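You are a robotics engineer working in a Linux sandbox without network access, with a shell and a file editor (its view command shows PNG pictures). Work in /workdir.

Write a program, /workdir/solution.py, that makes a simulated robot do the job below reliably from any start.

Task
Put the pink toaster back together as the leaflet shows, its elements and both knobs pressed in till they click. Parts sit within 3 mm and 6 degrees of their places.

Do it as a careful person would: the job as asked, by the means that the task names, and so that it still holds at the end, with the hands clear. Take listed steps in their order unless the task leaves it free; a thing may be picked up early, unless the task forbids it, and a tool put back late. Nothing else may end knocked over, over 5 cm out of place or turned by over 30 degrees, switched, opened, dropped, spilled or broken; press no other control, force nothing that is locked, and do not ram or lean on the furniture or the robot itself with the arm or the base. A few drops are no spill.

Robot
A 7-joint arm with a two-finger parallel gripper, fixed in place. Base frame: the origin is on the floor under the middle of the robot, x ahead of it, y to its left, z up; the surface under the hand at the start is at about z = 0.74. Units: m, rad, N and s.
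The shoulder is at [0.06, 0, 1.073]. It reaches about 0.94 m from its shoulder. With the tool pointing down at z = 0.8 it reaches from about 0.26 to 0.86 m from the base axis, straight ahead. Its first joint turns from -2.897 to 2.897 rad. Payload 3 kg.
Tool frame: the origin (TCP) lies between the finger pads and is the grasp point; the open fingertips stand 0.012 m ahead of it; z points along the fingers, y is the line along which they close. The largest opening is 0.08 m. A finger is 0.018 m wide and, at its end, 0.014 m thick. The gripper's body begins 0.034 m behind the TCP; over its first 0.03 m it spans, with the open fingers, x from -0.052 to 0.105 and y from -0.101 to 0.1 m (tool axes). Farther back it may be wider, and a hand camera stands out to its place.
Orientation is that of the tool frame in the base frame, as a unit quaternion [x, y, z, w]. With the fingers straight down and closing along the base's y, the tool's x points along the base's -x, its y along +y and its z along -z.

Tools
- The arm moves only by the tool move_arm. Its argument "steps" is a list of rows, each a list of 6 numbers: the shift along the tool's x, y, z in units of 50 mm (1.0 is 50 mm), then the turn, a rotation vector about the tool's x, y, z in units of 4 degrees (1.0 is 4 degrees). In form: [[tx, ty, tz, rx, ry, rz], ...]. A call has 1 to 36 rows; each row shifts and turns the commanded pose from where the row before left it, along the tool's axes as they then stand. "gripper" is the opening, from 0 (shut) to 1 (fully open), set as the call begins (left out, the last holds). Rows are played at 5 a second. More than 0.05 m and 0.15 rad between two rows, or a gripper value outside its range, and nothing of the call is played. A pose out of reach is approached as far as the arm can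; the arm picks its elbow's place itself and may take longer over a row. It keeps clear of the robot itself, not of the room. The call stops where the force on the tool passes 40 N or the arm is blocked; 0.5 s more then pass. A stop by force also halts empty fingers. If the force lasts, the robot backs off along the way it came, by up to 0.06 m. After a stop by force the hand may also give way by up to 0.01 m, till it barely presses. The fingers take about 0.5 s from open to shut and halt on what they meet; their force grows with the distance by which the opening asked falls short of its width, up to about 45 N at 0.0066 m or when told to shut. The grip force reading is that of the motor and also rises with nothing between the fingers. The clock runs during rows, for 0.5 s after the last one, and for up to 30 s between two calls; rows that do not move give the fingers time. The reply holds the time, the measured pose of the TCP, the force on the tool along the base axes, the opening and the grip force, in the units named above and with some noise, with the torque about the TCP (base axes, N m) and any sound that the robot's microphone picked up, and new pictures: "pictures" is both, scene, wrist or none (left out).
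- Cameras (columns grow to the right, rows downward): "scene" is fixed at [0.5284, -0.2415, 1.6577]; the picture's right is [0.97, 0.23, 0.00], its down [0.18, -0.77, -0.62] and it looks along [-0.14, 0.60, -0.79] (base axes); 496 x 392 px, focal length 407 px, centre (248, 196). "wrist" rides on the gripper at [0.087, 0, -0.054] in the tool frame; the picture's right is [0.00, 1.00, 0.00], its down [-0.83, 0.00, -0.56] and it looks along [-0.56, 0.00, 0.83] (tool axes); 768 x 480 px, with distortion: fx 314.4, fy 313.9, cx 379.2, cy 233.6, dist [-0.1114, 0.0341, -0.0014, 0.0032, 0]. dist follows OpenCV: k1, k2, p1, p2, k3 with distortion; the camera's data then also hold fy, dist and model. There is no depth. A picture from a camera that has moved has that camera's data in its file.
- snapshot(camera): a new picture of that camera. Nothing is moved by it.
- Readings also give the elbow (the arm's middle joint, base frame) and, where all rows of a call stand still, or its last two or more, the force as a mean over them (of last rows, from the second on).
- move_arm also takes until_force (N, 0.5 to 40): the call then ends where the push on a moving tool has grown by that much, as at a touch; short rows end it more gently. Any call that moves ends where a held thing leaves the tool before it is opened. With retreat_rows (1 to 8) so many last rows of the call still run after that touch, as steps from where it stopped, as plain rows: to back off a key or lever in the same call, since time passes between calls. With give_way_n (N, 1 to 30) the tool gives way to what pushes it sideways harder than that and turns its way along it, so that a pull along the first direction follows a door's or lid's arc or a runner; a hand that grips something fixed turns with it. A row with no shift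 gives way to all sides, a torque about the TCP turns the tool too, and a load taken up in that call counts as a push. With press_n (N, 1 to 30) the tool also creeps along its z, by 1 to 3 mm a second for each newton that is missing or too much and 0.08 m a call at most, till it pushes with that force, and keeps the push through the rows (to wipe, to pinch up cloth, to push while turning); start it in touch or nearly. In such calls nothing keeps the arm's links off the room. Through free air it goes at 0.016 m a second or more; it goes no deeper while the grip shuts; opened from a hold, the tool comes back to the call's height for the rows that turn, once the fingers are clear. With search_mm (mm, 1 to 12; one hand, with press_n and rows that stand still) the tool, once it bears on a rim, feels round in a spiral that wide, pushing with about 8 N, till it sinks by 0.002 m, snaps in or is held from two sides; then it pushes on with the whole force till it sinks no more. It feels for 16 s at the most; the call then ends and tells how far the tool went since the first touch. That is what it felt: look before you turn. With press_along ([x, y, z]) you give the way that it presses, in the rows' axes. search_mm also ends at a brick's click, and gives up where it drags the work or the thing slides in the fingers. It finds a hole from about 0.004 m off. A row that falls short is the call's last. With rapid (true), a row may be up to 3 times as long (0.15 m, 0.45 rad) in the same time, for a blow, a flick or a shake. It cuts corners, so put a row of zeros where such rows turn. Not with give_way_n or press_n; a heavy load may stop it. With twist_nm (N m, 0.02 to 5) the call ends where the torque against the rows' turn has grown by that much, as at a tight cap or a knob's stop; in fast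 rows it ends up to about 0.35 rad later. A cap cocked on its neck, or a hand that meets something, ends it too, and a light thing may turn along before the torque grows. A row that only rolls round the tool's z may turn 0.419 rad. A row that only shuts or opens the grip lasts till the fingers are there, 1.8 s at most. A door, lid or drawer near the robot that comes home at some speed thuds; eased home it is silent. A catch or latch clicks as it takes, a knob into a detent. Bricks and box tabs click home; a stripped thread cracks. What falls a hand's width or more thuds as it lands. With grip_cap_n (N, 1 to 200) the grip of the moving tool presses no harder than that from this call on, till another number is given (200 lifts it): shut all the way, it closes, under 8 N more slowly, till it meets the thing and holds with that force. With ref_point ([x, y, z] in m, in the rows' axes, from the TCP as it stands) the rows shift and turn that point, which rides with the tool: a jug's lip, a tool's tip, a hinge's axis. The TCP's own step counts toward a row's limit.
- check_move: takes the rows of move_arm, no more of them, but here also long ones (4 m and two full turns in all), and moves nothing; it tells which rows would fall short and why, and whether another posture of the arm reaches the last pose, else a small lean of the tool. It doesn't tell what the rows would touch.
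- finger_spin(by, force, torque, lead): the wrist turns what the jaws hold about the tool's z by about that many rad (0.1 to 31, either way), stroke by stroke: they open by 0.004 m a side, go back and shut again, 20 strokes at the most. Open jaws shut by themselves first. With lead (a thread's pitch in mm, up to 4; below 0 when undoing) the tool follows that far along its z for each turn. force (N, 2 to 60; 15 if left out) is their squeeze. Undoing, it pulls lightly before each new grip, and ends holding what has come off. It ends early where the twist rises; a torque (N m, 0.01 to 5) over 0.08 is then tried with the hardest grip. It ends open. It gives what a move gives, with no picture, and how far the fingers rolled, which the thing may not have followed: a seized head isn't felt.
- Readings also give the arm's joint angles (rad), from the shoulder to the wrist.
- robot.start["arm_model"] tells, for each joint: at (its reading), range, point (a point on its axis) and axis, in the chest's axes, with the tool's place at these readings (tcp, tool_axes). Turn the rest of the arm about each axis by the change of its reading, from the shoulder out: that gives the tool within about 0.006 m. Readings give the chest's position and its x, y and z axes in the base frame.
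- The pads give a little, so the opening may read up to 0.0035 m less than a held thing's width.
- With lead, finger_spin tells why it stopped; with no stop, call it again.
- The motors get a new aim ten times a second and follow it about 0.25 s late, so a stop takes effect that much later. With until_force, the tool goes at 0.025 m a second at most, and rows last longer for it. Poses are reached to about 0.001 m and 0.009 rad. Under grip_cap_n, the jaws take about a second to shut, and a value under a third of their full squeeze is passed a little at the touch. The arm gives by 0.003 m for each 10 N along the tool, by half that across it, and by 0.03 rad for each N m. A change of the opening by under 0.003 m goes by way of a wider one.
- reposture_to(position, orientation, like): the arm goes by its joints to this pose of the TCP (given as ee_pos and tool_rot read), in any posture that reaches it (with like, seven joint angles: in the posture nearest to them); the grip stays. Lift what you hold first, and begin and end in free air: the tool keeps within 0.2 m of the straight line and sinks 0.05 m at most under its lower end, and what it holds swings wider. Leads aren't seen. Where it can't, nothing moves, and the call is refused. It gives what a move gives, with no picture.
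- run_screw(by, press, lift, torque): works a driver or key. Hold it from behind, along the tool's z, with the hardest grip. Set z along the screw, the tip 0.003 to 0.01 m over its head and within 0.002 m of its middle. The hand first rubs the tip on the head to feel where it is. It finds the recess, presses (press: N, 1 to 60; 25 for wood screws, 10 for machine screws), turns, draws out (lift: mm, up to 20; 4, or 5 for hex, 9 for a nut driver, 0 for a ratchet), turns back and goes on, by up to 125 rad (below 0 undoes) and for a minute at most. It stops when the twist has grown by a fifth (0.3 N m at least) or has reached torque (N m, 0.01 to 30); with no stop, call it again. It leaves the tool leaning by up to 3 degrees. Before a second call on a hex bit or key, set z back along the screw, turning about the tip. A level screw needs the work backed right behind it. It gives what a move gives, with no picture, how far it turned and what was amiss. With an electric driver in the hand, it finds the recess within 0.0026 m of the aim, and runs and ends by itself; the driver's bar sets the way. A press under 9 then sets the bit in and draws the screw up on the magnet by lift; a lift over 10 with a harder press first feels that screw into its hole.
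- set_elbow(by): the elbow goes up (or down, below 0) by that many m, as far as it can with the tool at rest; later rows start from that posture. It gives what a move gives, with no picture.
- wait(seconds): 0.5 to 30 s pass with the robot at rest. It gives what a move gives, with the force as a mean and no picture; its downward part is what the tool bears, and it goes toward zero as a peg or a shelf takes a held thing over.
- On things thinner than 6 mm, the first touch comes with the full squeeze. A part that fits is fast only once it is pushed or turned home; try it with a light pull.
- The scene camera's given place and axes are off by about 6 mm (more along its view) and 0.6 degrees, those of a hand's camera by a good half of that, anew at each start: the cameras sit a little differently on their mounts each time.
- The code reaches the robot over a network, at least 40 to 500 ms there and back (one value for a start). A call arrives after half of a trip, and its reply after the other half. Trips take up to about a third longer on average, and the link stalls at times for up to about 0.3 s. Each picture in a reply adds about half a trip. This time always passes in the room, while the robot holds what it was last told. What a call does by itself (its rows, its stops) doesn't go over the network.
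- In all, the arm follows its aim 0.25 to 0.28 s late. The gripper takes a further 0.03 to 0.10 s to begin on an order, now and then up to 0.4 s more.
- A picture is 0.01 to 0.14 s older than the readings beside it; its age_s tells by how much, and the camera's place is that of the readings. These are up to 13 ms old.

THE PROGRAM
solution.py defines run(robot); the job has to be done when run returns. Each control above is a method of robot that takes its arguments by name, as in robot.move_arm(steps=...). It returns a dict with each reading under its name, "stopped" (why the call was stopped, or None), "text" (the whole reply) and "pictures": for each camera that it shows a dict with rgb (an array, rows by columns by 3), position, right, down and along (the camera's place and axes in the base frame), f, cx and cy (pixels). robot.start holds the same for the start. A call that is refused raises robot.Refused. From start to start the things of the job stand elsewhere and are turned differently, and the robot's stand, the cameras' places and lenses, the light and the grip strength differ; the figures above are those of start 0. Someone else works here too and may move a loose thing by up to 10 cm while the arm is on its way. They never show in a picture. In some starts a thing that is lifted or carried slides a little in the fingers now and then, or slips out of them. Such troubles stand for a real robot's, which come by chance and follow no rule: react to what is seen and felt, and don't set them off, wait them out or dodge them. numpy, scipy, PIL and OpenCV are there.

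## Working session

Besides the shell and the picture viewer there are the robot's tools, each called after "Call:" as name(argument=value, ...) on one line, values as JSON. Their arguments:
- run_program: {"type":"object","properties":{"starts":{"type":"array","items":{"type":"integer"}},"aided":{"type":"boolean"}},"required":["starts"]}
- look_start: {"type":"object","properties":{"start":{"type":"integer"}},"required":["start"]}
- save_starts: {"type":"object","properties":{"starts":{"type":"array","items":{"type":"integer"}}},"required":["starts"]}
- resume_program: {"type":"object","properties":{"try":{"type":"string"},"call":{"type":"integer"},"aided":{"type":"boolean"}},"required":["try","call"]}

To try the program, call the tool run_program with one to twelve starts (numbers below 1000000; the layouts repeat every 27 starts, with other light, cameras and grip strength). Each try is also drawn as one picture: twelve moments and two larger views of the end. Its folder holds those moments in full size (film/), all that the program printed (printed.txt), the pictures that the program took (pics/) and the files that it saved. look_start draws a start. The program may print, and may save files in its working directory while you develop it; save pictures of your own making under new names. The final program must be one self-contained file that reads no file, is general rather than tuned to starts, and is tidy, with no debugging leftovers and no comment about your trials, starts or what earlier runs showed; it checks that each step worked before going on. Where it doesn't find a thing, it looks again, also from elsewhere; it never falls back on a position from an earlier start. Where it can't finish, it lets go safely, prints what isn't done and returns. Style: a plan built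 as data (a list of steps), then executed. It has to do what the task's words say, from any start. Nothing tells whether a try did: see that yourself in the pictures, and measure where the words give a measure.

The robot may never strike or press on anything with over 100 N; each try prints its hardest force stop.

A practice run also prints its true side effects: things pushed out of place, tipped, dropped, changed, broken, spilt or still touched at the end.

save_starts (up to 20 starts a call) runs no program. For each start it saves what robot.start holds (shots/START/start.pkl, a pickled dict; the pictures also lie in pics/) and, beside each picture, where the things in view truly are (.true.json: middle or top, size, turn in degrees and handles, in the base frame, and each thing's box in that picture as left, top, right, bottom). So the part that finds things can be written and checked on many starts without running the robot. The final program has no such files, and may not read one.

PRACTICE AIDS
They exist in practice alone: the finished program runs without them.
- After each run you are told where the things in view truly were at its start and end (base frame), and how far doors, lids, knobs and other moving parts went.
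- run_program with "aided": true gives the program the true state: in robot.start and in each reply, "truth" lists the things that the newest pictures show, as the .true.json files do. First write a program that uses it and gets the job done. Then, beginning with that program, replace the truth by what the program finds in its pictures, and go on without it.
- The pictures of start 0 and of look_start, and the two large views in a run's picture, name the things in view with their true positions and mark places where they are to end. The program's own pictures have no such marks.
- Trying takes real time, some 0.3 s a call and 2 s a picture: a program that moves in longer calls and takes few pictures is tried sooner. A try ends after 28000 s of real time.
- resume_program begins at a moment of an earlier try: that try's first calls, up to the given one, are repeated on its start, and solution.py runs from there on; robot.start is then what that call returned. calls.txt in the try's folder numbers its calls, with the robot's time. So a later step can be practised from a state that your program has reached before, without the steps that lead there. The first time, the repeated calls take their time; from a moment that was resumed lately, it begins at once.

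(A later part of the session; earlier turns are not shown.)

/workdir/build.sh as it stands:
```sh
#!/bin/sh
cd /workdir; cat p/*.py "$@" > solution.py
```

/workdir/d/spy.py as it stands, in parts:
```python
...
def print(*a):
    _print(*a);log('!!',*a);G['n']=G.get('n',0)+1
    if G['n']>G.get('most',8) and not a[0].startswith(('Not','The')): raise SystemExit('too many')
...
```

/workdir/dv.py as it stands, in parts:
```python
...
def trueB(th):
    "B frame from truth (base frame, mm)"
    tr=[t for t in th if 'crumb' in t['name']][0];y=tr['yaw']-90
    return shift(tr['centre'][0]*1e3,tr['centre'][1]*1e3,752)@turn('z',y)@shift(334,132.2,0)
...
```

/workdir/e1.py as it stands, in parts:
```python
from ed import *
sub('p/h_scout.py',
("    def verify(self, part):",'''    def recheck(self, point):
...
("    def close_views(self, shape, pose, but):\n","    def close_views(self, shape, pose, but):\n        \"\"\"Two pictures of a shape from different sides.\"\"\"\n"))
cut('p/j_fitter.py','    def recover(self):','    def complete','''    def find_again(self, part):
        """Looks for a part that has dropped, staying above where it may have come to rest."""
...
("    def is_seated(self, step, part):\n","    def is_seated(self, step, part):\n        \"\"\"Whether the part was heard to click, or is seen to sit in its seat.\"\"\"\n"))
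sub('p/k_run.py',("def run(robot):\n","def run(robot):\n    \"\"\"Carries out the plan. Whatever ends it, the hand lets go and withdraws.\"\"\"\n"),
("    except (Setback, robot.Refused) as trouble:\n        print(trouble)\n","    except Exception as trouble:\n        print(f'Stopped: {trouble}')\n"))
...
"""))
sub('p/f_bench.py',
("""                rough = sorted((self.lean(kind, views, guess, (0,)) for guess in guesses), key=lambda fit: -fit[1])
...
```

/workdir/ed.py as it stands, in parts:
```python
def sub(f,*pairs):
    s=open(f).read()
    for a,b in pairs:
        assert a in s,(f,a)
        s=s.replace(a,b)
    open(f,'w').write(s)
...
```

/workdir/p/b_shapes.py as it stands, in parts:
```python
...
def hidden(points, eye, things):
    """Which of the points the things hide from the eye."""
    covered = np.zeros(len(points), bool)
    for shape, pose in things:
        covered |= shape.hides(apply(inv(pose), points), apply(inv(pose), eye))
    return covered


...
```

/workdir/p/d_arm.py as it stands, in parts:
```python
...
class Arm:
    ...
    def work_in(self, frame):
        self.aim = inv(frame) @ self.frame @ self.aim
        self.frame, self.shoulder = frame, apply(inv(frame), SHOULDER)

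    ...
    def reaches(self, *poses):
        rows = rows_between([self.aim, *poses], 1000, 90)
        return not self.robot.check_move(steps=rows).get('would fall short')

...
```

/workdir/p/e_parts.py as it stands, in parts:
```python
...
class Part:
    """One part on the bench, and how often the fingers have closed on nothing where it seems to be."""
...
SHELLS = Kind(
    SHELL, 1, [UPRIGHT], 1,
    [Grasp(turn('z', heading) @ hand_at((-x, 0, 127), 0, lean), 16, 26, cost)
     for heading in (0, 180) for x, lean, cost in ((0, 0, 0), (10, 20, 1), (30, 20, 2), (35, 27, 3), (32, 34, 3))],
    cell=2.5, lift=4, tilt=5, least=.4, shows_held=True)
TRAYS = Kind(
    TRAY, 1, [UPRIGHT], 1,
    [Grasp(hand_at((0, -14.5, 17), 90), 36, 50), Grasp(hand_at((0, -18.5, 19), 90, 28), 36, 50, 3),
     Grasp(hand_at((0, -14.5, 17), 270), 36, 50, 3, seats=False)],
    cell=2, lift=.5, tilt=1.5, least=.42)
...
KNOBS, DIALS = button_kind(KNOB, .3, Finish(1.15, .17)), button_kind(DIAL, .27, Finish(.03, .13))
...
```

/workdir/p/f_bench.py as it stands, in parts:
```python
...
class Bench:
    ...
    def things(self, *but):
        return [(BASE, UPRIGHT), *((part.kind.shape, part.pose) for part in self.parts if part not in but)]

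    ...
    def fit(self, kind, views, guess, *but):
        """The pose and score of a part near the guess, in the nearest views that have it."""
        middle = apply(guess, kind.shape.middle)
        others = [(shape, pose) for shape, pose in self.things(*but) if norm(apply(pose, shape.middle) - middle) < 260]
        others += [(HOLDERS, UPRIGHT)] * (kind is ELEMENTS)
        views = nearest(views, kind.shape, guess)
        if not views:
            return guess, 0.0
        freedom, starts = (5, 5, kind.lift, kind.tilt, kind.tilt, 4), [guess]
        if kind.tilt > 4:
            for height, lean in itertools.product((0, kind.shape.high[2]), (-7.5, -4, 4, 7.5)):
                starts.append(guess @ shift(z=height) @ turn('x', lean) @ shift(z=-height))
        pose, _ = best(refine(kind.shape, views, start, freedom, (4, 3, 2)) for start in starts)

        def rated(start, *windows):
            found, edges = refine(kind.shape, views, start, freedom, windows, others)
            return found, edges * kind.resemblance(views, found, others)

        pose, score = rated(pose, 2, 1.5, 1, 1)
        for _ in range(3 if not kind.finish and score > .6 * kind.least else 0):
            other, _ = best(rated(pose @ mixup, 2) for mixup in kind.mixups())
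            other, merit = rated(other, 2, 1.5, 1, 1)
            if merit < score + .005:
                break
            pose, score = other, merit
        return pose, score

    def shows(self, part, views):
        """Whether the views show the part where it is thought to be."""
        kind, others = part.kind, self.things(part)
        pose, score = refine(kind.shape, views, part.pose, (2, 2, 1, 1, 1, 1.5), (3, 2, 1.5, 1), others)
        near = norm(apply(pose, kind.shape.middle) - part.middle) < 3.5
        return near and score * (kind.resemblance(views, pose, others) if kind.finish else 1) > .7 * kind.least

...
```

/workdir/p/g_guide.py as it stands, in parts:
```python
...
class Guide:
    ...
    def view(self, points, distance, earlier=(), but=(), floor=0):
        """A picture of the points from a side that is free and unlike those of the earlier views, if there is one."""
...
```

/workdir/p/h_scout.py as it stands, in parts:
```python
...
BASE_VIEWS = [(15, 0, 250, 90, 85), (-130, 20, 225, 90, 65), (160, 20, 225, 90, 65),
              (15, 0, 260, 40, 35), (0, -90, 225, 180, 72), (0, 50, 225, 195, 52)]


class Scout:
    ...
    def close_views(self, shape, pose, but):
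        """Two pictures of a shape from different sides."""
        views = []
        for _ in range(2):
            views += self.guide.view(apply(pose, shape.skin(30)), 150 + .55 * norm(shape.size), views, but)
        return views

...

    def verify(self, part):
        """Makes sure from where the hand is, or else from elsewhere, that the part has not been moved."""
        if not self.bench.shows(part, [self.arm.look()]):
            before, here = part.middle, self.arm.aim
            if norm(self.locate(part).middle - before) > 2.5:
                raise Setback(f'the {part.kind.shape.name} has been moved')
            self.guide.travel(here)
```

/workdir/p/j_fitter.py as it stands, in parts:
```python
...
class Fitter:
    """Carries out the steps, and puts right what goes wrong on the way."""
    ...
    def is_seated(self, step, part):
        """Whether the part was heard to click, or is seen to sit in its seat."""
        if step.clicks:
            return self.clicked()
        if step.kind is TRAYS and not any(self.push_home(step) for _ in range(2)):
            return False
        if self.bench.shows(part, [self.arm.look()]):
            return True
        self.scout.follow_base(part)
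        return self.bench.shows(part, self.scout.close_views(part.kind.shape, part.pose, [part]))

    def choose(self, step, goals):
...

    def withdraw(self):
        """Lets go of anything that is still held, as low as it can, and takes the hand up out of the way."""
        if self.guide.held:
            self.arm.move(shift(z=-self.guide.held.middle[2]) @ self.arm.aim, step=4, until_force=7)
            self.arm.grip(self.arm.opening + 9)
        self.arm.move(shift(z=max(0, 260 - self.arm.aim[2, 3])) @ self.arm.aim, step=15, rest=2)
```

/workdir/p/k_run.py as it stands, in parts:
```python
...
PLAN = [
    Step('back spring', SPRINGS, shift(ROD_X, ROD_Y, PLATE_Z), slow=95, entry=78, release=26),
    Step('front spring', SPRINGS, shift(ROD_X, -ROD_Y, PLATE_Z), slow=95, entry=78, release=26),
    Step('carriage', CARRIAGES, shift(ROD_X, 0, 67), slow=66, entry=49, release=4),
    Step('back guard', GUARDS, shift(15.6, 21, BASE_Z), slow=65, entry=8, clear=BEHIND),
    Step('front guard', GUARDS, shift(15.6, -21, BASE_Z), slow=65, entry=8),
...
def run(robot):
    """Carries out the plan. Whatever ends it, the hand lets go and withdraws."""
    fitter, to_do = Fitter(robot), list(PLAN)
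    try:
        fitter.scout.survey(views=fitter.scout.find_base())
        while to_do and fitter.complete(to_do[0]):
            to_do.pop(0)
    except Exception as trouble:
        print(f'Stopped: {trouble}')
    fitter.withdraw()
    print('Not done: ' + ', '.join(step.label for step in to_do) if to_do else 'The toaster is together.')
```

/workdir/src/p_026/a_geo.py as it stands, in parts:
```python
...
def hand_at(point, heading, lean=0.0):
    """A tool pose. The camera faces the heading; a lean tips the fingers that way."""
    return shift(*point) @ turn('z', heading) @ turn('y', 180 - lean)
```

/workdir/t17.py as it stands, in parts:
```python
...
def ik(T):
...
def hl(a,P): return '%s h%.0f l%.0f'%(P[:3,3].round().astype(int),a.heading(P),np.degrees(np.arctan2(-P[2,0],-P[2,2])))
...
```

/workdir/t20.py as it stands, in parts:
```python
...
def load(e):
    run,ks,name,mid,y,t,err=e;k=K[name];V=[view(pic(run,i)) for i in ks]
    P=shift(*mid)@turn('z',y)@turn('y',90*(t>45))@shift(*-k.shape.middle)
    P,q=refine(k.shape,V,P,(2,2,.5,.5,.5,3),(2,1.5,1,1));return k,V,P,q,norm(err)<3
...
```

View /workdir/v/a.png

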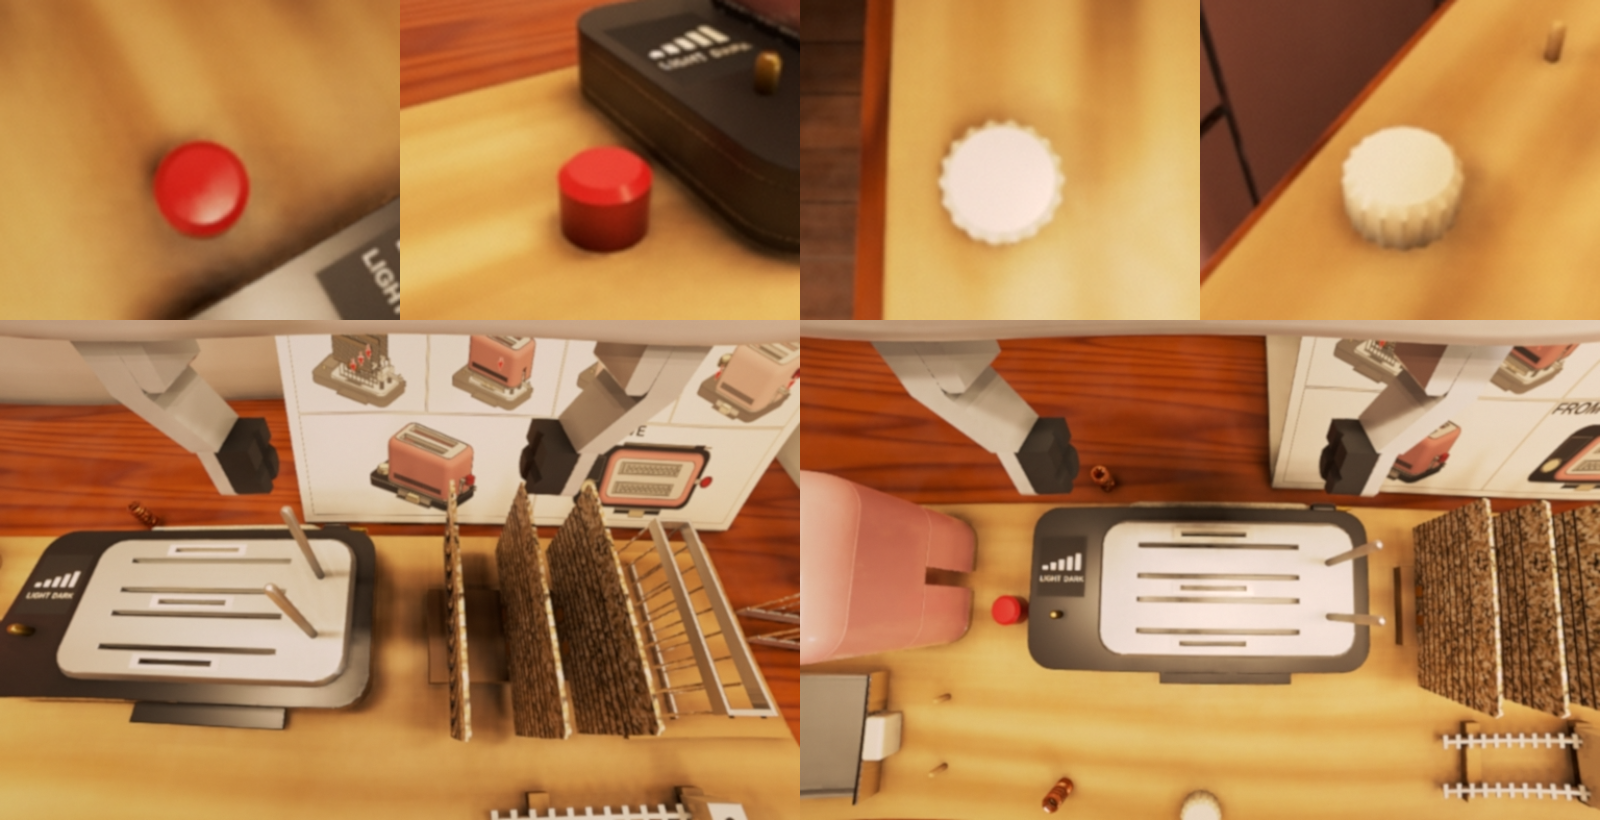

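```bash
cd /workdir && python3 - <<'E'
from ed import *
sub('p/h_scout.py',
("""              (15, 0, 260, 40, 35), (0, -90, 225, 180, 72), (0, 50, 225, 195, 52)]
""","""              (15, 0, 260, 40, 35), (0, -90, 225, 180, 72), (0, 50, 225, 195, 52)]
TOASTER_FRONT = np.array([(-112, -30, 56), (-60, -75, 60), (23, -110, 30), (110, -75, 60), (160, -10, 112)], float)
"""),
("""    def verify(self, part):
""","""    def confirms(self, part, views=()):
        \"\"\"Whether the views, or else new ones from close by, show the part where it is thought to be.\"\"\"
        return self.bench.shows(part, views) or self.bench.shows(part, self.close_views(part.kind.shape, part.pose, [part]))

    def verify(self, part):
"""))
sub('p/h_scout.py',
("""        return self.bench.shows(part, views) or self.bench.shows(part, self.close_views(part.kind.shape, part.pose, [part]))
""","""        shape, shows = part.kind.shape, self.bench.shows
        return shows(part, views) or shows(part, self.close_views(shape, part.pose, [part]))
"""))
sub('p/f_bench.py',
("""        kind, others = part.kind, self.things(part)
        pose, score""","""        if not views:
            return False
        kind, others = part.kind, self.things(part)
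        pose, score"""))
sub('p/j_fitter.py',
("""        return self.bench.shows(part, self.scout.close_views(part.kind.shape, part.pose, [part]))
""","""        return self.scout.confirms(part)
"""),
("""    def withdraw(self):
""","""    def review(self, plan):
        \"\"\"Looks over the finished toaster, and tells of which steps the outer parts are not seen in their seats.\"\"\"
        views = self.guide.view(TOASTER_FRONT, 300, floor=200)
        outer = {part.kind: part for part in self.bench.parts if part.kind in (SHELLS, TRAYS, KNOBS, DIALS)}
        return [step for step in plan if step.kind in outer and not self.scout.confirms(outer[step.kind], views)]

    def withdraw(self):
"""))
sub('p/k_run.py',
("""            to_do.pop(0)
""","""            to_do.pop(0)
        to_do = to_do or fitter.review(PLAN)
"""))
E
sed -i 's/max(0, 260 - self.arm.aim\[2, 3\])/max(0, 220 - self.arm.aim[2, 3])/' p/j_fitter.py
grep -n "220 - self" p/j_fitter.py; grep -n -A12 "^KNOB\|^DIAL\|^TRAY \|^TRAY=\|^SHELL " p/b_shapes.py | head -50; cat t17.py | head -50
```

```text
291:        self.arm.move(shift(z=max(0, 220 - self.arm.aim[2, 3])) @ self.arm.aim, step=15, rest=2)
134:KNOB = Shape('knob', [post(0, 0, 13, 0, 17), post(0, 0, 10.5, 17, 20)],
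135-             ring(0, 0, 0, 13) + ring(0, 0, 0, 3.5) + ring(0, 0, 17, 13) + ring(0, 0, 20, 10.3)
136-             + rod((0, 0, 0), (0, 0, 17), 13, 2.5))
137-
138:DIAL = Shape('dial', [post(0, 0, 16.6, 0, 15), post(0, 0, 14.2, 15, 18)],
139-             ring(0, 0, 0, 16.6) + ring(0, 0, 15, 16.6) + ring(0, 0, 18, 14.2) + rod((0, 0, 0), (0, 0, 15), 16.6, 2.5),
140-             plain=True)
141-
142-CARRIAGE = Shape(
143-    'carriage',
144-    [box(-10, 10, -31, 31, 0, 20), box(10, 62, -4.5, 4.5, 8, 14), post(55, 0, 3, 14, 26),
145-     box(-138, -10, -27, -15, 1.5, 4.7), box(-138, -10, 15, 27, 1.5, 4.7)],
146-    [*box_edges(-10, 10, -31, 31, 0, 20), *box_edges(10, 62, -4.5, 4.5, 8, 14),
147-     *ring(0, -ROD_Y, 20, 3.75, -1), *ring(0, ROD_Y, 20, 3.75, -1),
148-     *(s for y in (-ROD_Y, ROD_Y) for x in np.arange(-136, -12, 12.)
149-       for s in loop(x - 2, x + 2, y - 6, y + 6, 4.75, spacing=8))])
150-
--
169:SHELL = Shape(
170-    'shell', [box(-105, 105, -57.5, 57.5, 0, 118, 25), box(-98, 98, -50, 50, 118, 130, 20)],
171-    [*loop(-76.05, 60.25, -34, -8, 130), *loop(-76.05, 60.25, 8, 34, 130), *loop(-89.7, 89.7, -42, 42, 130, 0, 15),
172-     *(s for x in (-76.05, 60.25) for y in (-33, 9) for s in line((x, y, 130), (x, y + 24, 130), spacing=2)),
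173-     *(s for x in (-89.7, 89.7) for s in line((x, -27, 130), (x, 27, 130), spacing=1.5))],
174-    loop(-105, 105, -57.5, 57.5, 0, 0, 25))
175-
176:TRAY = Shape(
177-    'tray', [box(-51, 51, 0, 109.5, 0, 5.5), box(-51, -48, 0, 105, 0, 12), box(48, 51, 0, 105, 0, 12),
178-             box(-48, 48, 106.5, 109.5, 0, 12), box(-54, 54, -2.75, 0, 0, 20), box(-18, 18, -19.5, -2.75, 3, 18)],
179-    [*(s for x in (-51, -48, 48, 51) for s in line((x, 0, 12), (x, 105, 12))),
180-     *(s for y in (106.5, 109.5) for s in line((-48, y, 12), (48, y, 12))),
181-     *loop(-48, 48, 0, 106.5, 5.5), *box_edges(-54, 54, -2.75, 0, 0, 20), *loop(-18, 18, -19.5, -2.75, 18, 1, 3)])
182-
183-BOARD = Shape('board', [box(-432, 450, -208, 80, TABLE_Z, 0)])
184-TABLE = Shape('table', [box(-580, 607, -219, 290, -60, TABLE_Z)])
185-HOLDERS = Shape('holders', [
186-    box(320, 436, -86, 62, 0, 5), box(176, 292, -46, 22, 0, 12), box(248, 262, -186, -118, 0, 9),
187-    box(343, 364, -186, -118, 0, 8), box(-45, 125, 66, 82, 0, 18)])
188-PEGS = Shape('pegs', [post(-227, -162, 4, 0, 16), post(-227, -102, 4, 0, 16)])
"offline planning test on the true layouts: t17.py [layouts]"
from t13 import *
from scipy.optimize import least_squares
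M=pickle.load(open('shots/0/start.pkl','rb'))['arm_model'];Q0=np.array(M['at']);RG=np.array(M['range']);PT=np.array(M['point'])*1e3;AX=np.array(M['axis'])
T0=shift(*np.array(M['tcp'])*1e3);T0[:3,:3]=np.array(M['tool_axes']).T
def fk(q):
    T=shift(z=1073)
    for a,p,d in zip(AX,PT,q-Q0): T=T@shift(*p)@twist(np.r_[0,0,0,unit(a)*d])@shift(*-p)
    return T@T0
def ik(T):
    q=Q0.copy();q[0]=np.arctan2(T[1,3],T[0,3]-60);q[1]=.7;q[3]=1.4;q[5]=.9
    q[6]=np.clip(np.radians(wrap(np.degrees(q[0]-np.arctan2(-T[0,1],T[1,1]))+45)-45),-3.6,2.0)
    for it in range(60):
        F=shift(z=1073);J=[]
        for a,p,d in zip(AX,PT,q-Q0):
            J.append((F[:3,:3]@a,apply(F,p)));R=cv2.Rodrigues(a*d)[0];F=F@np.r_[np.c_[R,p-R@p],[[0,0,0,1]]]
        F=F@T0;e=np.r_[T[:3,3]-F[:3,3],200*cv2.Rodrigues(T[:3,:3]@F[:3,:3].T)[0].ravel()]
        if norm(e)<1: return True,q
        A=np.array([j[0] for j in J]);J=np.c_[np.cross(A,F[:3,3]-np.array([j[1] for j in J])),200*A].T
        for _ in range(2):
            dq=J.T@np.linalg.solve(J@J.T+100*np.eye(6),e);J=J*~(((q+dq>RG[:,1])&(q>=RG[:,1]))|((q+dq<RG[:,0])&(q<=RG[:,0])))
        q=(q+dq*min(1,.4/abs(dq).max())).clip(*RG.T)
    return False,q
EXTRA={1:[(SPRINGS,(-279,107))],6:[(SPRINGS,(-320,100))],14:[(SPRINGS,(-284,88))],19:[(SPRINGS,(-160,-20)),(KNOBS,(-293,99))]}
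Y1=[y for p in pics(55)[6:] for c,y,t,z in tr_in(p,'spring') if t>60][0]
def pose_of(k,c,y,t,z):
    if k is CARRIAGES: return shift(*c[:2],8)@turn('z',y)@shift(38)
    if k is TRAYS: return shift(*c[:2],0)@turn('z',y)@shift(0,-45.25)
    if t>60: return shift(*c[:2],0 if BOARD.distance(c[None]*(1,1,0))[0]<1 else -12)@turn('z',y)@k.rests[-1]
    return shift(*c)@turn('z',y)@shift(*-k.shape.middle)
def hl(a,P): return '%s h%.0f l%.0f'%(P[:3,3].round().astype(int),a.heading(P),np.degrees(np.arctan2(-P[2,0],-P[2,2])))
def sim(s,verbose=False,edit=None):
    th=tab.load(s);B=trueB(th);st=pickle.load(open(f'shots/{s}/start.pkl','rb'))
    f=Fitter(types.SimpleNamespace(start=st,Refused=KeyError));a=f.arm;a.work_in(B);a.aim=hand_at((0,0,250),90)
    a.reaches=lambda *P:ik(B@P[-1])[0];f.guide.reaches=lambda P:a.reaches(P)
    f.bench.parts=[Part(p[0],pose_of(*p)) for p in truth_parts(th,B)]
    for k,c in EXTRA.get(s,[]):
        if f.bench.missing(k): f.bench.parts.append(Part(k,shift(*c,-12*(c[1]>80))@(turn('z',Y1)@k.rests[1] if s==1 else np.eye(4))))
    for k,P in ((SHELLS,shift(-312,6)),(TRAYS,shift(-288,-132)@turn('z',90))):
        if f.bench.missing(k): f.bench.parts.append(Part(k,P))
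    if edit: edit(f)
    out=[];f.scout.locate=lambda p:p;f.scout.seek=lambda *a:None;f.recover=lambda:1/0
    def take(t): f.t=t
    def route(t,H):
        g=f.guide;a.aim=shift(z=20)@t.pick;g.held,g.hold=t.part,inv(t.grasp.pose);a.reply=dict(a.reply,gripper_width=t.grasp.width/1e3);t0=time.time();w=g.low_path(H)
        if 'R' in os.environ: print('  ',t.part.kind.shape.name,'%.1fs'%(time.time()-t0),w and len(rows_between([a.aim,*w],40,7.5)),w and ' '.join('%.0f,%.0f,%.0f'%(*P[:2,3],apply(P@g.hold,t.part.kind.shape.skin(15))[:,2].min()) for P in w[::max(1,len(w)//9)]))
        if not w: out.append('HIGH '+t.part.kind.shape.name)
        g.held=None
    def down(P): t=f.t;out.append('PARK %s %s>%s'%(t.part.kind.shape.name,hl(a,t.pick),hl(a,t.goal@t.grasp.pose)));route(t,shift(z=25)@t.goal@t.grasp.pose);t.part.pose=P;return 0
    def ins(step,t):
```

```bash
cd /workdir && sed -i 's/max(0, 220 - self.arm.aim\[2, 3\])/max(0, 260 - self.arm.aim[2, 3])/; s/300, floor=200/300, floor=220/' p/j_fitter.py && ./build.sh && sed -n 50,90p t17.py && head -5 t13.py
```

```text
    def ins(step,t):
        H=t.goal@t.grasp.pose;c=f.planner.cost(t.pick,t.grasp.opening,f.guide.obstacles(t.part)),f.planner.cost(H,t.grasp.width+8,f.guide.obstacles(t.part))
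        if verbose or max(c)>9: out.append('%s %s>%s c%.0f,%.0f'%(step.label,hl(a,t.pick),hl(a,H),*c))
        route(t,step.back(step.slow-step.release)@H);t.part.pose=step.back(-step.release)@t.goal
    f.take,f.lower,f.insert,f.is_seated=take,down,ins,lambda *a:True;f.let_go=lambda *a:None;f.bench.shows=lambda *a:True;a.look=lambda:None
    t0=time.time()
    for step in PLAN:
        try:
            for i in range(6):
                if f.work_toward(step): break
            else: out.append('LOOP '+step.label);break
        except Setback as e: out.append('FAIL %s: %s'%(step.label,e));break
    print(s,'%.0fs'%(time.time()-t0),' | '.join(out),flush=True)
if __name__=='__main__':
    for s in sys.argv[1:]: sim(int(s),'V' in os.environ)
"true layouts as benches"
from t12 import *
NAMES={'spring':SPRINGS,'carriage':CARRIAGES,'guard':GUARDS,'element':ELEMENTS,'shell':SHELLS,'tray':TRAYS,'knob':KNOBS,'dial':DIALS}
def truth_parts(th,B):
    out=[]
```

```bash
cd /workdir && cat > t45.py <<'E'
from t17 import *
for s in range(27):
    th=tab.load(s);B=trueB(th);st=pickle.load(open(f'shots/{s}/start.pkl','rb'))
    f=Fitter(types.SimpleNamespace(start=st,Refused=KeyError));a=f.arm;a.work_in(B);a.aim=hand_at((-116,-22,90),0,27)
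    a.reaches=lambda *P:ik(B@P[-1])[0];f.guide.reaches=lambda P:a.reaches(P)
    f.bench.parts=[Part(p.kind,p.seat,True) for p in PLAN]
    f.guide.travel=lambda P,**k:setattr(a,'aim',P);a.look=lambda:1;f.guide.unwind=lambda:0
    v=f.guide.view(TOASTER_FRONT,300,floor=220);eye=(a.aim@a.lens)[:3,3]
    print(s,v,hl(a,a.aim),eye.round(),hidden(TOASTER_FRONT,eye,f.bench.things())*1)
E
OMP_NUM_THREADS=1 python3 t45.py
```

```text
Traceback (most recent call last):
  File "/workdir/t45.py", line 1, in <module>
    from t17 import *
  File "/workdir/t17.py", line 25, in <module>
    Y1=[y for p in pics(55)[6:] for c,y,t,z in tr_in(p,'spring') if t>60][0]
       ~~~~~~~~~~~~~~~~~~~~~~~~~~~~~~~~~~~~~~~~~~~~~~~~~~~~~~~~~~~~~~~~~~^^^
IndexError: list index out of range
```

```bash
cd /workdir && sed -i 's/^Y1=.*/Y1=-2./' t17.py && OMP_NUM_THREADS=1 python3 t45.py; df -h /workdir | tail -1
```

```text
0 [1] [ 27 -58 275] h30 l-24 [-22. -86. 359.] [0 0 0 0 0]
1 [1] [ 28 -58 275] h30 l-24 [-22. -86. 359.] [0 0 0 0 0]
2 [1] [ 28 -57 275] h30 l-24 [-22. -86. 359.] [0 0 0 0 0]
3 [1] [ 26 -56 275] h60 l-24 [  -3. -106.  359.] [0 0 0 0 0]
4 [1] [ 28 -57 275] h30 l-24 [-22. -87. 359.] [0 0 0 0 0]
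5 [1] [ 26 -57 280] h60 l-24 [  -2. -106.  359.] [0 0 0 0 0]
6 [1] [ 28 -58 275] h30 l-24 [-22. -87. 359.] [0 0 0 0 0]
7 [1] [ 27 -58 275] h30 l-24 [-22. -87. 359.] [0 0 0 0 0]
8 [1] [ 26 -56 275] h60 l-24 [  -2. -106.  359.] [0 0 0 0 0]
9 [1] [ 28 -57 275] h30 l-24 [-22. -86. 359.] [0 0 0 0 0]
10 [1] [ 27 -59 275] h30 l-24 [-22. -87. 359.] [0 0 0 0 0]
11 [1] [ 27 -58 275] h30 l-24 [-22. -86. 359.] [0 0 0 0 0]
12 [1] [ 28 -58 275] h30 l-24 [-22. -87. 359.] [0 0 0 0 0]
13 [1] [ 28 -58 275] h30 l-24 [-22. -87. 359.] [0 0 0 0 0]
14 [1] [ 28 -58 275] h30 l-24 [-22. -86. 359.] [0 0 0 0 0]
15 [1] [ 27 -56 275] h60 l-24 [  -2. -106.  359.] [0 0 0 0 0]
16 [1] [ 29 -58 275] h30 l-24 [-22. -87. 359.] [0 0 0 0 0]
17 [1] [ 28 -58 275] h30 l-24 [-22. -86. 359.] [0 0 0 0 0]
18 [1] [ 28 -58 275] h30 l-24 [-22. -87. 359.] [0 0 0 0 0]
19 [1] [ 28 -59 275] h30 l-24 [-22. -87. 359.] [0 0 0 0 0]
20 [1] [ 27 -58 275] h30 l-24 [-22. -87. 359.] [0 0 0 0 0]
21 [1] [ 28 -58 275] h30 l-24 [-22. -86. 359.] [0 0 0 0 0]
22 [1] [ 28 -58 275] h30 l-24 [-22. -87. 359.] [0 0 0 0 0]
23 [1] [ 26 -56 275] h60 l-24 [  -2. -106.  359.] [0 0 0 0 0]
24 [1] [ 25 -57 275] h60 l-24 [  -3. -106.  359.] [0 0 0 0 0]
25 [1] [ 27 -58 275] h30 l-24 [-22. -87. 359.] [0 0 0 0 0]
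26 [1] [ 27 -57 275] h30 l-24 [-22. -86. 359.] [0 0 0 0 0]
/dev/vda        252G  8.9G   73G  11% /
```

```bash
cd /workdir && mkdir -p src/p_027 && cp p/*.py src/p_027/ && ./build.sh d/spy.py && python3 -c "import ast;ast.parse(open('solution.py').read())" && awk 'length>120' p/*.py | wc -l
```

```text
0
```

Call:
run_program(starts=[530,534,538,539,519,529], aided=true)

```text
start 530: the program ran to its end; ended at 951 s after 572 calls; force stops 0; side effects: none; picture: runs/027_start530/film.png
truly, at the start (base frame, m): copper spring middle [0.155, 0.445, 0.767], turned -59.0 degrees; copper spring middle [0.194, 0.57, 0.767], turned 112.0 degrees; bread carriage middle [0.429, 0.101, 0.773], turned -45.0 degrees; wire guard middle [0.548, 0.18, 0.79], turned 45.0 degrees; wire guard middle [0.598, 0.131, 0.79], turned 45.0 degrees; pink toaster shell middle [0.098, 0.656, 0.817], turned -45.0 degrees; crumb tray middle [-0.016, 0.574, 0.762], turned 45.0 degrees; heating element middle [0.44, 0.288, 0.801], turned 45.0 degrees; heating element middle [0.47, 0.258, 0.801], turned 45.0 degrees; heating element middle [0.501, 0.228, 0.801], turned 45.0 degrees; red lever knob middle [0.141, 0.34, 0.762], turned -58.0 degrees; cream dial middle [0.029, 0.455, 0.761], turned -116.0 degrees; toaster leaflet middle [0.672, 0.339, 0.873], turned -45.0 degrees
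truly, at the end (base frame, m): bread carriage middle [0.359, 0.387, 0.832], turned -45.0 degrees; wire guard middle [0.339, 0.436, 0.82], turned 135.0 degrees; pink toaster shell middle [0.33, 0.415, 0.847], turned -45.0 degrees; crumb tray middle [0.316, 0.4, 0.77], turned -45.0 degrees; red lever knob middle [0.142, 0.342, 0.762], turned -58.0 degrees; toaster parts board middle [0.274, 0.38, 0.754], turned -45.0 degrees; toaster base middle [0.309, 0.426, 0.81], turned -45.0 degrees; pink mailer left front ear middle [0.206, 0.39, 0.522], turned to -0.0 degrees (shut 90.0, open 0.0); pink mailer front wall middle [0.281, 0.313, 0.522], turned to -0.1 degrees (shut 90.0, open 0.0); pink mailer right front ear middle [0.357, 0.236, 0.522], turned to 0.2 degrees (shut 90.0, open 0.0)
truly, parts that move: pink mailer left front ear turns from 90 (shut) to 0 (open) degrees: -0 at the start, -0 to -0 on the way, -0 at the end; pink mailer right front ear turns from 90 (shut) to 0 (open) degrees: 0.2 at the start, 0.2 to 0.2 on the way, 0.2 at the end; pink mailer front wall turns from 90 (shut) to 0 (open) degrees: -0.1 at the start, -0.1 to -0.1 on the way, -0.1 at the end; top dresser drawer slides from 0 (shut) to 475 (open) mm: 0 at the start, 0 to 0 on the way, 0 at the end
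back spring: the spring is not where it was
carriage: the carriage slipped out of the fingers
lever knob: the knob is not where it was
lever knob: the arm stopped: it does not reach that far
Stopped: need at least one array to concatenate
Not done: lever knob, dial

start 534: the program ran to its end; ended at 908 s after 495 calls; force stops 0; side effects: none; picture: runs/027_start534/film.png
truly, at the start (base frame, m): copper spring middle [0.337, 0.764, 0.767], turned -139.0 degrees; copper spring middle [0.229, 0.597, 0.767], turned 35.0 degrees; bread carriage middle [0.535, 0.278, 0.773], turned -45.0 degrees; wire guard middle [0.654, 0.357, 0.79], turned 45.0 degrees; wire guard middle [0.704, 0.307, 0.79], turned 45.0 degrees; pink toaster shell middle [0.204, 0.833, 0.817], turned -45.0 degrees; crumb tray middle [0.091, 0.751, 0.762], turned 45.0 degrees; heating element middle [0.546, 0.465, 0.801], turned 45.0 degrees; heating element middle [0.577, 0.435, 0.801], turned 45.0 degrees; heating element middle [0.607, 0.404, 0.801], turned 45.0 degrees; red lever knob middle [0.188, 0.571, 0.762], turned 50.0 degrees; cream dial middle [0.231, 0.655, 0.761], turned -45.0 degrees; toaster parts board middle [0.38, 0.556, 0.754], turned -45.0 degrees; toaster base middle [0.416, 0.603, 0.81], turned -45.0 degrees
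truly, at the end (base frame, m): bread carriage middle [0.465, 0.564, 0.832], turned -45.0 degrees; wire guard middle [0.446, 0.613, 0.82], turned 135.0 degrees; wire guard middle [0.415, 0.583, 0.82], turned 135.0 degrees; pink toaster shell middle [0.436, 0.593, 0.847], turned -45.0 degrees; crumb tray middle [0.422, 0.577, 0.77], turned -45.0 degrees; heating element middle [0.458, 0.63, 0.832], turned 135.0 degrees; heating element middle [0.398, 0.571, 0.832], turned 135.0 degrees; red lever knob middle [0.529, 0.499, 0.847], turned 3.0 degrees; cream dial middle [0.326, 0.671, 0.791], turned -74.0 degrees; toaster base middle [0.416, 0.603, 0.81], turned -45.0 degrees; toaster parts board middle [0.38, 0.556, 0.754], turned -45.0 degrees; toaster leaflet middle [0.778, 0.516, 0.873], turned -45.0 degrees
truly, parts that move: pink mailer left inner wall turns from 90 (shut) to 0 (open) degrees: -0.1 at the start, -0.1 to -0.1 on the way, -0.1 at the end; pink mailer left outer wall turns from 90 (shut) to 0 (open) degrees: 1 at the start, 1 to 1 on the way, 1 at the end; pink mailer right outer wall turns from 90 (shut) to 0 (open) degrees: 0.6 at the start, 0.6 to 0.6 on the way, 0.6 at the end; pink mailer left front ear turns from 90 (shut) to 0 (open) degrees: -0.1 at the start, -0.1 to -0.1 on the way, -0.1 at the end; pink mailer front wall turns from 90 (shut) to 0 (open) degrees: -0.5 at the start, -0.5 to -0.5 on the way, -0.5 at the end; pink mailer right inner wall turns from 90 (shut) to 0 (open) degrees: -0.2 at the start, -0.2 to -0.2 on the way, -0.2 at the end; pink mailer right front ear turns from 90 (shut) to 0 (open) degrees: 0.3 at the start, 0.3 to 0.3 on the way, 0.3 at the end
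crumb tray: the tray is not where it was
The toaster is together.

start 538: the program ran to its end; ended at 785 s after 499 calls; force stops 0; side effects: none; picture: runs/027_start538/film.png
truly, at the start (base frame, m): copper spring middle [0.201, 0.699, 0.767], turned 158.0 degrees; copper spring middle [0.061, 0.56, 0.767], turned -133.0 degrees; bread carriage middle [0.429, 0.242, 0.773], turned -45.0 degrees; wire guard middle [0.548, 0.322, 0.79], turned 45.0 degrees; wire guard middle [0.598, 0.272, 0.79], turned 45.0 degrees; pink toaster shell middle [0.098, 0.798, 0.817], turned -45.0 degrees; crumb tray middle [-0.015, 0.716, 0.762], turned 45.0 degrees; heating element middle [0.44, 0.43, 0.801], turned 45.0 degrees; heating element middle [0.47, 0.399, 0.801], turned 45.0 degrees; heating element middle [0.501, 0.369, 0.801], turned 45.0 degrees; red lever knob middle [0.124, 0.476, 0.762], turned -14.0 degrees; cream dial middle [0.1, 0.537, 0.761], turned -65.0 degrees; toaster parts board middle [0.274, 0.521, 0.754], turned -45.0 degrees; toaster leaflet middle [0.672, 0.48, 0.873], turned -45.0 degrees; toaster base middle [0.309, 0.567, 0.81], turned -45.0 degrees
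truly, at the end (base frame, m): bread carriage middle [0.359, 0.528, 0.832], turned -45.0 degrees; wire guard middle [0.339, 0.577, 0.82], turned 135.0 degrees; wire guard middle [0.31, 0.547, 0.82], turned 135.0 degrees; pink toaster shell middle [0.331, 0.556, 0.847], turned -45.0 degrees; crumb tray middle [0.316, 0.542, 0.77], turned -45.0 degrees; heating element middle [0.322, 0.565, 0.832], turned 135.0 degrees; heating element middle [0.352, 0.595, 0.832], turned 135.0 degrees; heating element middle [0.292, 0.535, 0.832], turned 135.0 degrees; red lever knob middle [0.423, 0.464, 0.847], turned -74.0 degrees; cream dial middle [0.22, 0.636, 0.791], turned -80.0 degrees; toaster base middle [0.309, 0.567, 0.81], turned -45.0 degrees; toaster parts board middle [0.274, 0.521, 0.754], turned -45.0 degrees; toaster leaflet middle [0.672, 0.48, 0.873], turned -45.0 degrees
truly, parts that move: top dresser drawer slides from 0 (shut) to 475 (open) mm: 0 at the start, 0 to 0 on the way, 0 at the end; pink mailer front wall turns from 90 (shut) to 0 (open) degrees: -0.5 at the start, -0.5 to -0.5 on the way, -0.5 at the end; pink mailer left front ear turns from 90 (shut) to 0 (open) degrees: -0.1 at the start, -0.1 to -0.1 on the way, -0.1 at the end
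The toaster is together.

start 539: the program ran to its end; ended at 898 s after 581 calls; force stops 0; side effects: none; picture: runs/027_start539/film.png
truly, at the start (base frame, m): copper spring middle [0.423, 0.411, 0.767], turned 52.0 degrees; copper spring middle [0.606, 0.413, 0.767], turned 142.0 degrees; bread carriage middle [0.475, -0.082, 0.773], turned -90.0 degrees; wire guard middle [0.615, -0.11, 0.79], turned 0.0 degrees; wire guard middle [0.531, -0.267, 0.753], turned -14.0 degrees; pink toaster shell middle [0.633, 0.545, 0.817], turned -90.0 degrees; crumb tray middle [0.495, 0.567, 0.762], turned 0.0 degrees; heating element middle [0.615, 0.043, 0.801], turned 0.0 degrees; heating element middle [0.615, 0.0, 0.801], turned 0.0 degrees; heating element middle [0.615, -0.043, 0.801], turned 0.0 degrees; red lever knob middle [0.426, 0.269, 0.762], turned 165.0 degrees; cream dial middle [0.527, 0.4, 0.761], turned -90.0 degrees; toaster parts board middle [0.562, 0.225, 0.754], turned -90.0 degrees; toaster base middle [0.62, 0.233, 0.81], turned -90.0 degrees; toaster leaflet middle [0.819, -0.08, 0.873], turned -90.0 degrees
truly, at the end (base frame, m): bread carriage middle [0.627, 0.17, 0.832], turned -90.0 degrees; wire guard middle [0.648, 0.218, 0.82], turned 90.0 degrees; wire guard middle [0.606, 0.218, 0.82], turned 90.0 degrees; pink toaster shell middle [0.626, 0.21, 0.847], turned -90.0 degrees; crumb tray middle [0.606, 0.21, 0.77], turned -90.0 degrees; heating element middle [0.627, 0.222, 0.832], turned 90.0 degrees; heating element middle [0.669, 0.222, 0.832], turned 90.0 degrees; red lever knob middle [0.627, 0.079, 0.847], turned -30.0 degrees; toaster base middle [0.62, 0.233, 0.81], turned -90.0 degrees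; toaster leaflet middle [0.819, -0.08, 0.873], turned -90.0 degrees; toaster parts board middle [0.562, 0.225, 0.754], turned -90.0 degrees
truly, parts that move: top dresser drawer slides from 0 (shut) to 475 (open) mm: 0 at the start, 0 to 0 on the way, 0 at the end; pink mailer front wall turns from 90 (shut) to 0 (open) degrees: -0.3 at the start, -0.3 to -0.3 on the way, -0.3 at the end; pink mailer left front ear turns from 90 (shut) to 0 (open) degrees: 0.8 at the start, 0.8 to 0.8 on the way, 0.8 at the end
The toaster is together.

start 519: the program ran to its end; ended at 904 s after 522 calls; force stops 0; side effects: none; picture: runs/027_start519/film.png
truly, at the start (base frame, m): copper spring middle [0.42, 0.352, 0.767], turned 40.0 degrees; copper spring middle [0.727, 0.553, 0.755], turned 179.0 degrees; bread carriage middle [0.475, -0.082, 0.773], turned -90.0 degrees; wire guard middle [0.615, -0.11, 0.79], turned 0.0 degrees; wire guard middle [0.615, -0.18, 0.79], turned 0.0 degrees; pink toaster shell middle [0.633, 0.545, 0.817], turned -90.0 degrees; crumb tray middle [0.495, 0.567, 0.762], turned 0.0 degrees; heating element middle [0.615, 0.043, 0.801], turned 0.0 degrees; heating element middle [0.615, 0.0, 0.801], turned 0.0 degrees; heating element middle [0.615, -0.043, 0.801], turned 0.0 degrees; red lever knob middle [0.429, 0.41, 0.762], turned 25.0 degrees; cream dial middle [0.527, 0.4, 0.761], turned -90.0 degrees; toaster parts board middle [0.562, 0.225, 0.754], turned -90.0 degrees; toaster base middle [0.62, 0.233, 0.81], turned -90.0 degrees
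truly, at the end (base frame, m): bread carriage middle [0.628, 0.17, 0.832], turned -90.0 degrees; wire guard middle [0.649, 0.219, 0.82], turned 90.0 degrees; wire guard middle [0.606, 0.218, 0.82], turned 90.0 degrees; pink toaster shell middle [0.628, 0.21, 0.847], turned -90.0 degrees; crumb tray middle [0.607, 0.209, 0.77], turned -90.0 degrees; heating element middle [0.628, 0.222, 0.832], turned 90.0 degrees; heating element middle [0.67, 0.222, 0.832], turned 90.0 degrees; heating element middle [0.586, 0.222, 0.832], turned 90.0 degrees; red lever knob middle [0.628, 0.079, 0.847], turned -35.0 degrees; toaster base middle [0.621, 0.232, 0.81], turned -90.0 degrees; toaster parts board middle [0.563, 0.225, 0.754], turned -90.0 degrees; toaster leaflet middle [0.815, -0.085, 0.873], turned -90.0 degrees
truly, parts that move: pink mailer front wall turns from 90 (shut) to 0 (open) degrees: -0.5 at the start, -0.5 to -0.5 on the way, -0.5 at the end; pink mailer left front ear turns from 90 (shut) to 0 (open) degrees: -0.1 at the start, -0.1 to -0.1 on the way, -0.1 at the end
front element: the element slipped out of the fingers
The toaster is together.

start 529: the program ran to its end; ended at 1897 s after 907 calls; force stops 0; side effects: toaster lever on the floor; picture: runs/027_start529/film.png
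truly, at the start (base frame, m): copper spring middle [0.18, 0.666, 0.767], turned -139.0 degrees; copper spring middle [0.349, 0.672, 0.755], turned -87.0 degrees; bread carriage middle [0.429, 0.242, 0.773], turned -45.0 degrees; wire guard middle [0.548, 0.322, 0.79], turned 45.0 degrees; wire guard middle [0.659, 0.201, 0.784], turned -39.0 degrees; pink toaster shell middle [0.098, 0.798, 0.817], turned -45.0 degrees; crumb tray middle [-0.015, 0.716, 0.762], turned 45.0 degrees; heating element middle [0.44, 0.43, 0.801], turned 45.0 degrees; heating element middle [0.47, 0.399, 0.801], turned 45.0 degrees; heating element middle [0.501, 0.369, 0.801], turned 45.0 degrees; red lever knob middle [0.18, 0.457, 0.762], turned -154.0 degrees; cream dial middle [0.139, 0.643, 0.761], turned 133.0 degrees; toaster leaflet middle [0.672, 0.48, 0.873], turned -45.0 degrees; toaster parts board middle [0.274, 0.521, 0.754], turned -45.0 degrees
truly, at the end (base frame, m): bread carriage middle [0.358, 0.529, 0.832], turned -45.0 degrees; wire guard middle [0.339, 0.578, 0.82], turned 135.0 degrees; wire guard middle [0.31, 0.548, 0.82], turned 135.0 degrees; pink toaster shell middle [0.33, 0.556, 0.847], turned -45.0 degrees; crumb tray middle [0.315, 0.543, 0.77], turned -45.0 degrees; heating element middle [0.322, 0.565, 0.832], turned 135.0 degrees; heating element middle [0.352, 0.595, 0.832], turned 135.0 degrees; cream dial middle [0.139, 0.644, 0.761], turned 133.0 degrees; cooling rack middle [0.919, -0.071, 0.923], turned 135.0 degrees; toaster leaflet middle [0.672, 0.48, 0.873], turned -45.0 degrees
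truly, parts that move: top dresser drawer slides from 0 (shut) to 475 (open) mm: 0 at the start, 0 to 0 on the way, 0 at the end; pink mailer front wall turns from 90 (shut) to 0 (open) degrees: -0 at the start, -0 to -0 on the way, -0 at the end; pink mailer left front ear turns from 90 (shut) to 0 (open) degrees: 0 at the start, 0 to 0 on the way, 0 at the end; pink mailer right front ear turns from 90 (shut) to 0 (open) degrees: -0.1 at the start, -0.1 to -0.1 on the way, -0.1 at the end
front element: the element slipped out of the fingers
front element: the element does not go in
front element: the fingers met something beside the element
front element: the element does not go in
lever knob: the knob slipped out of the fingers
lever knob: no knob is to be seen
EXC
```

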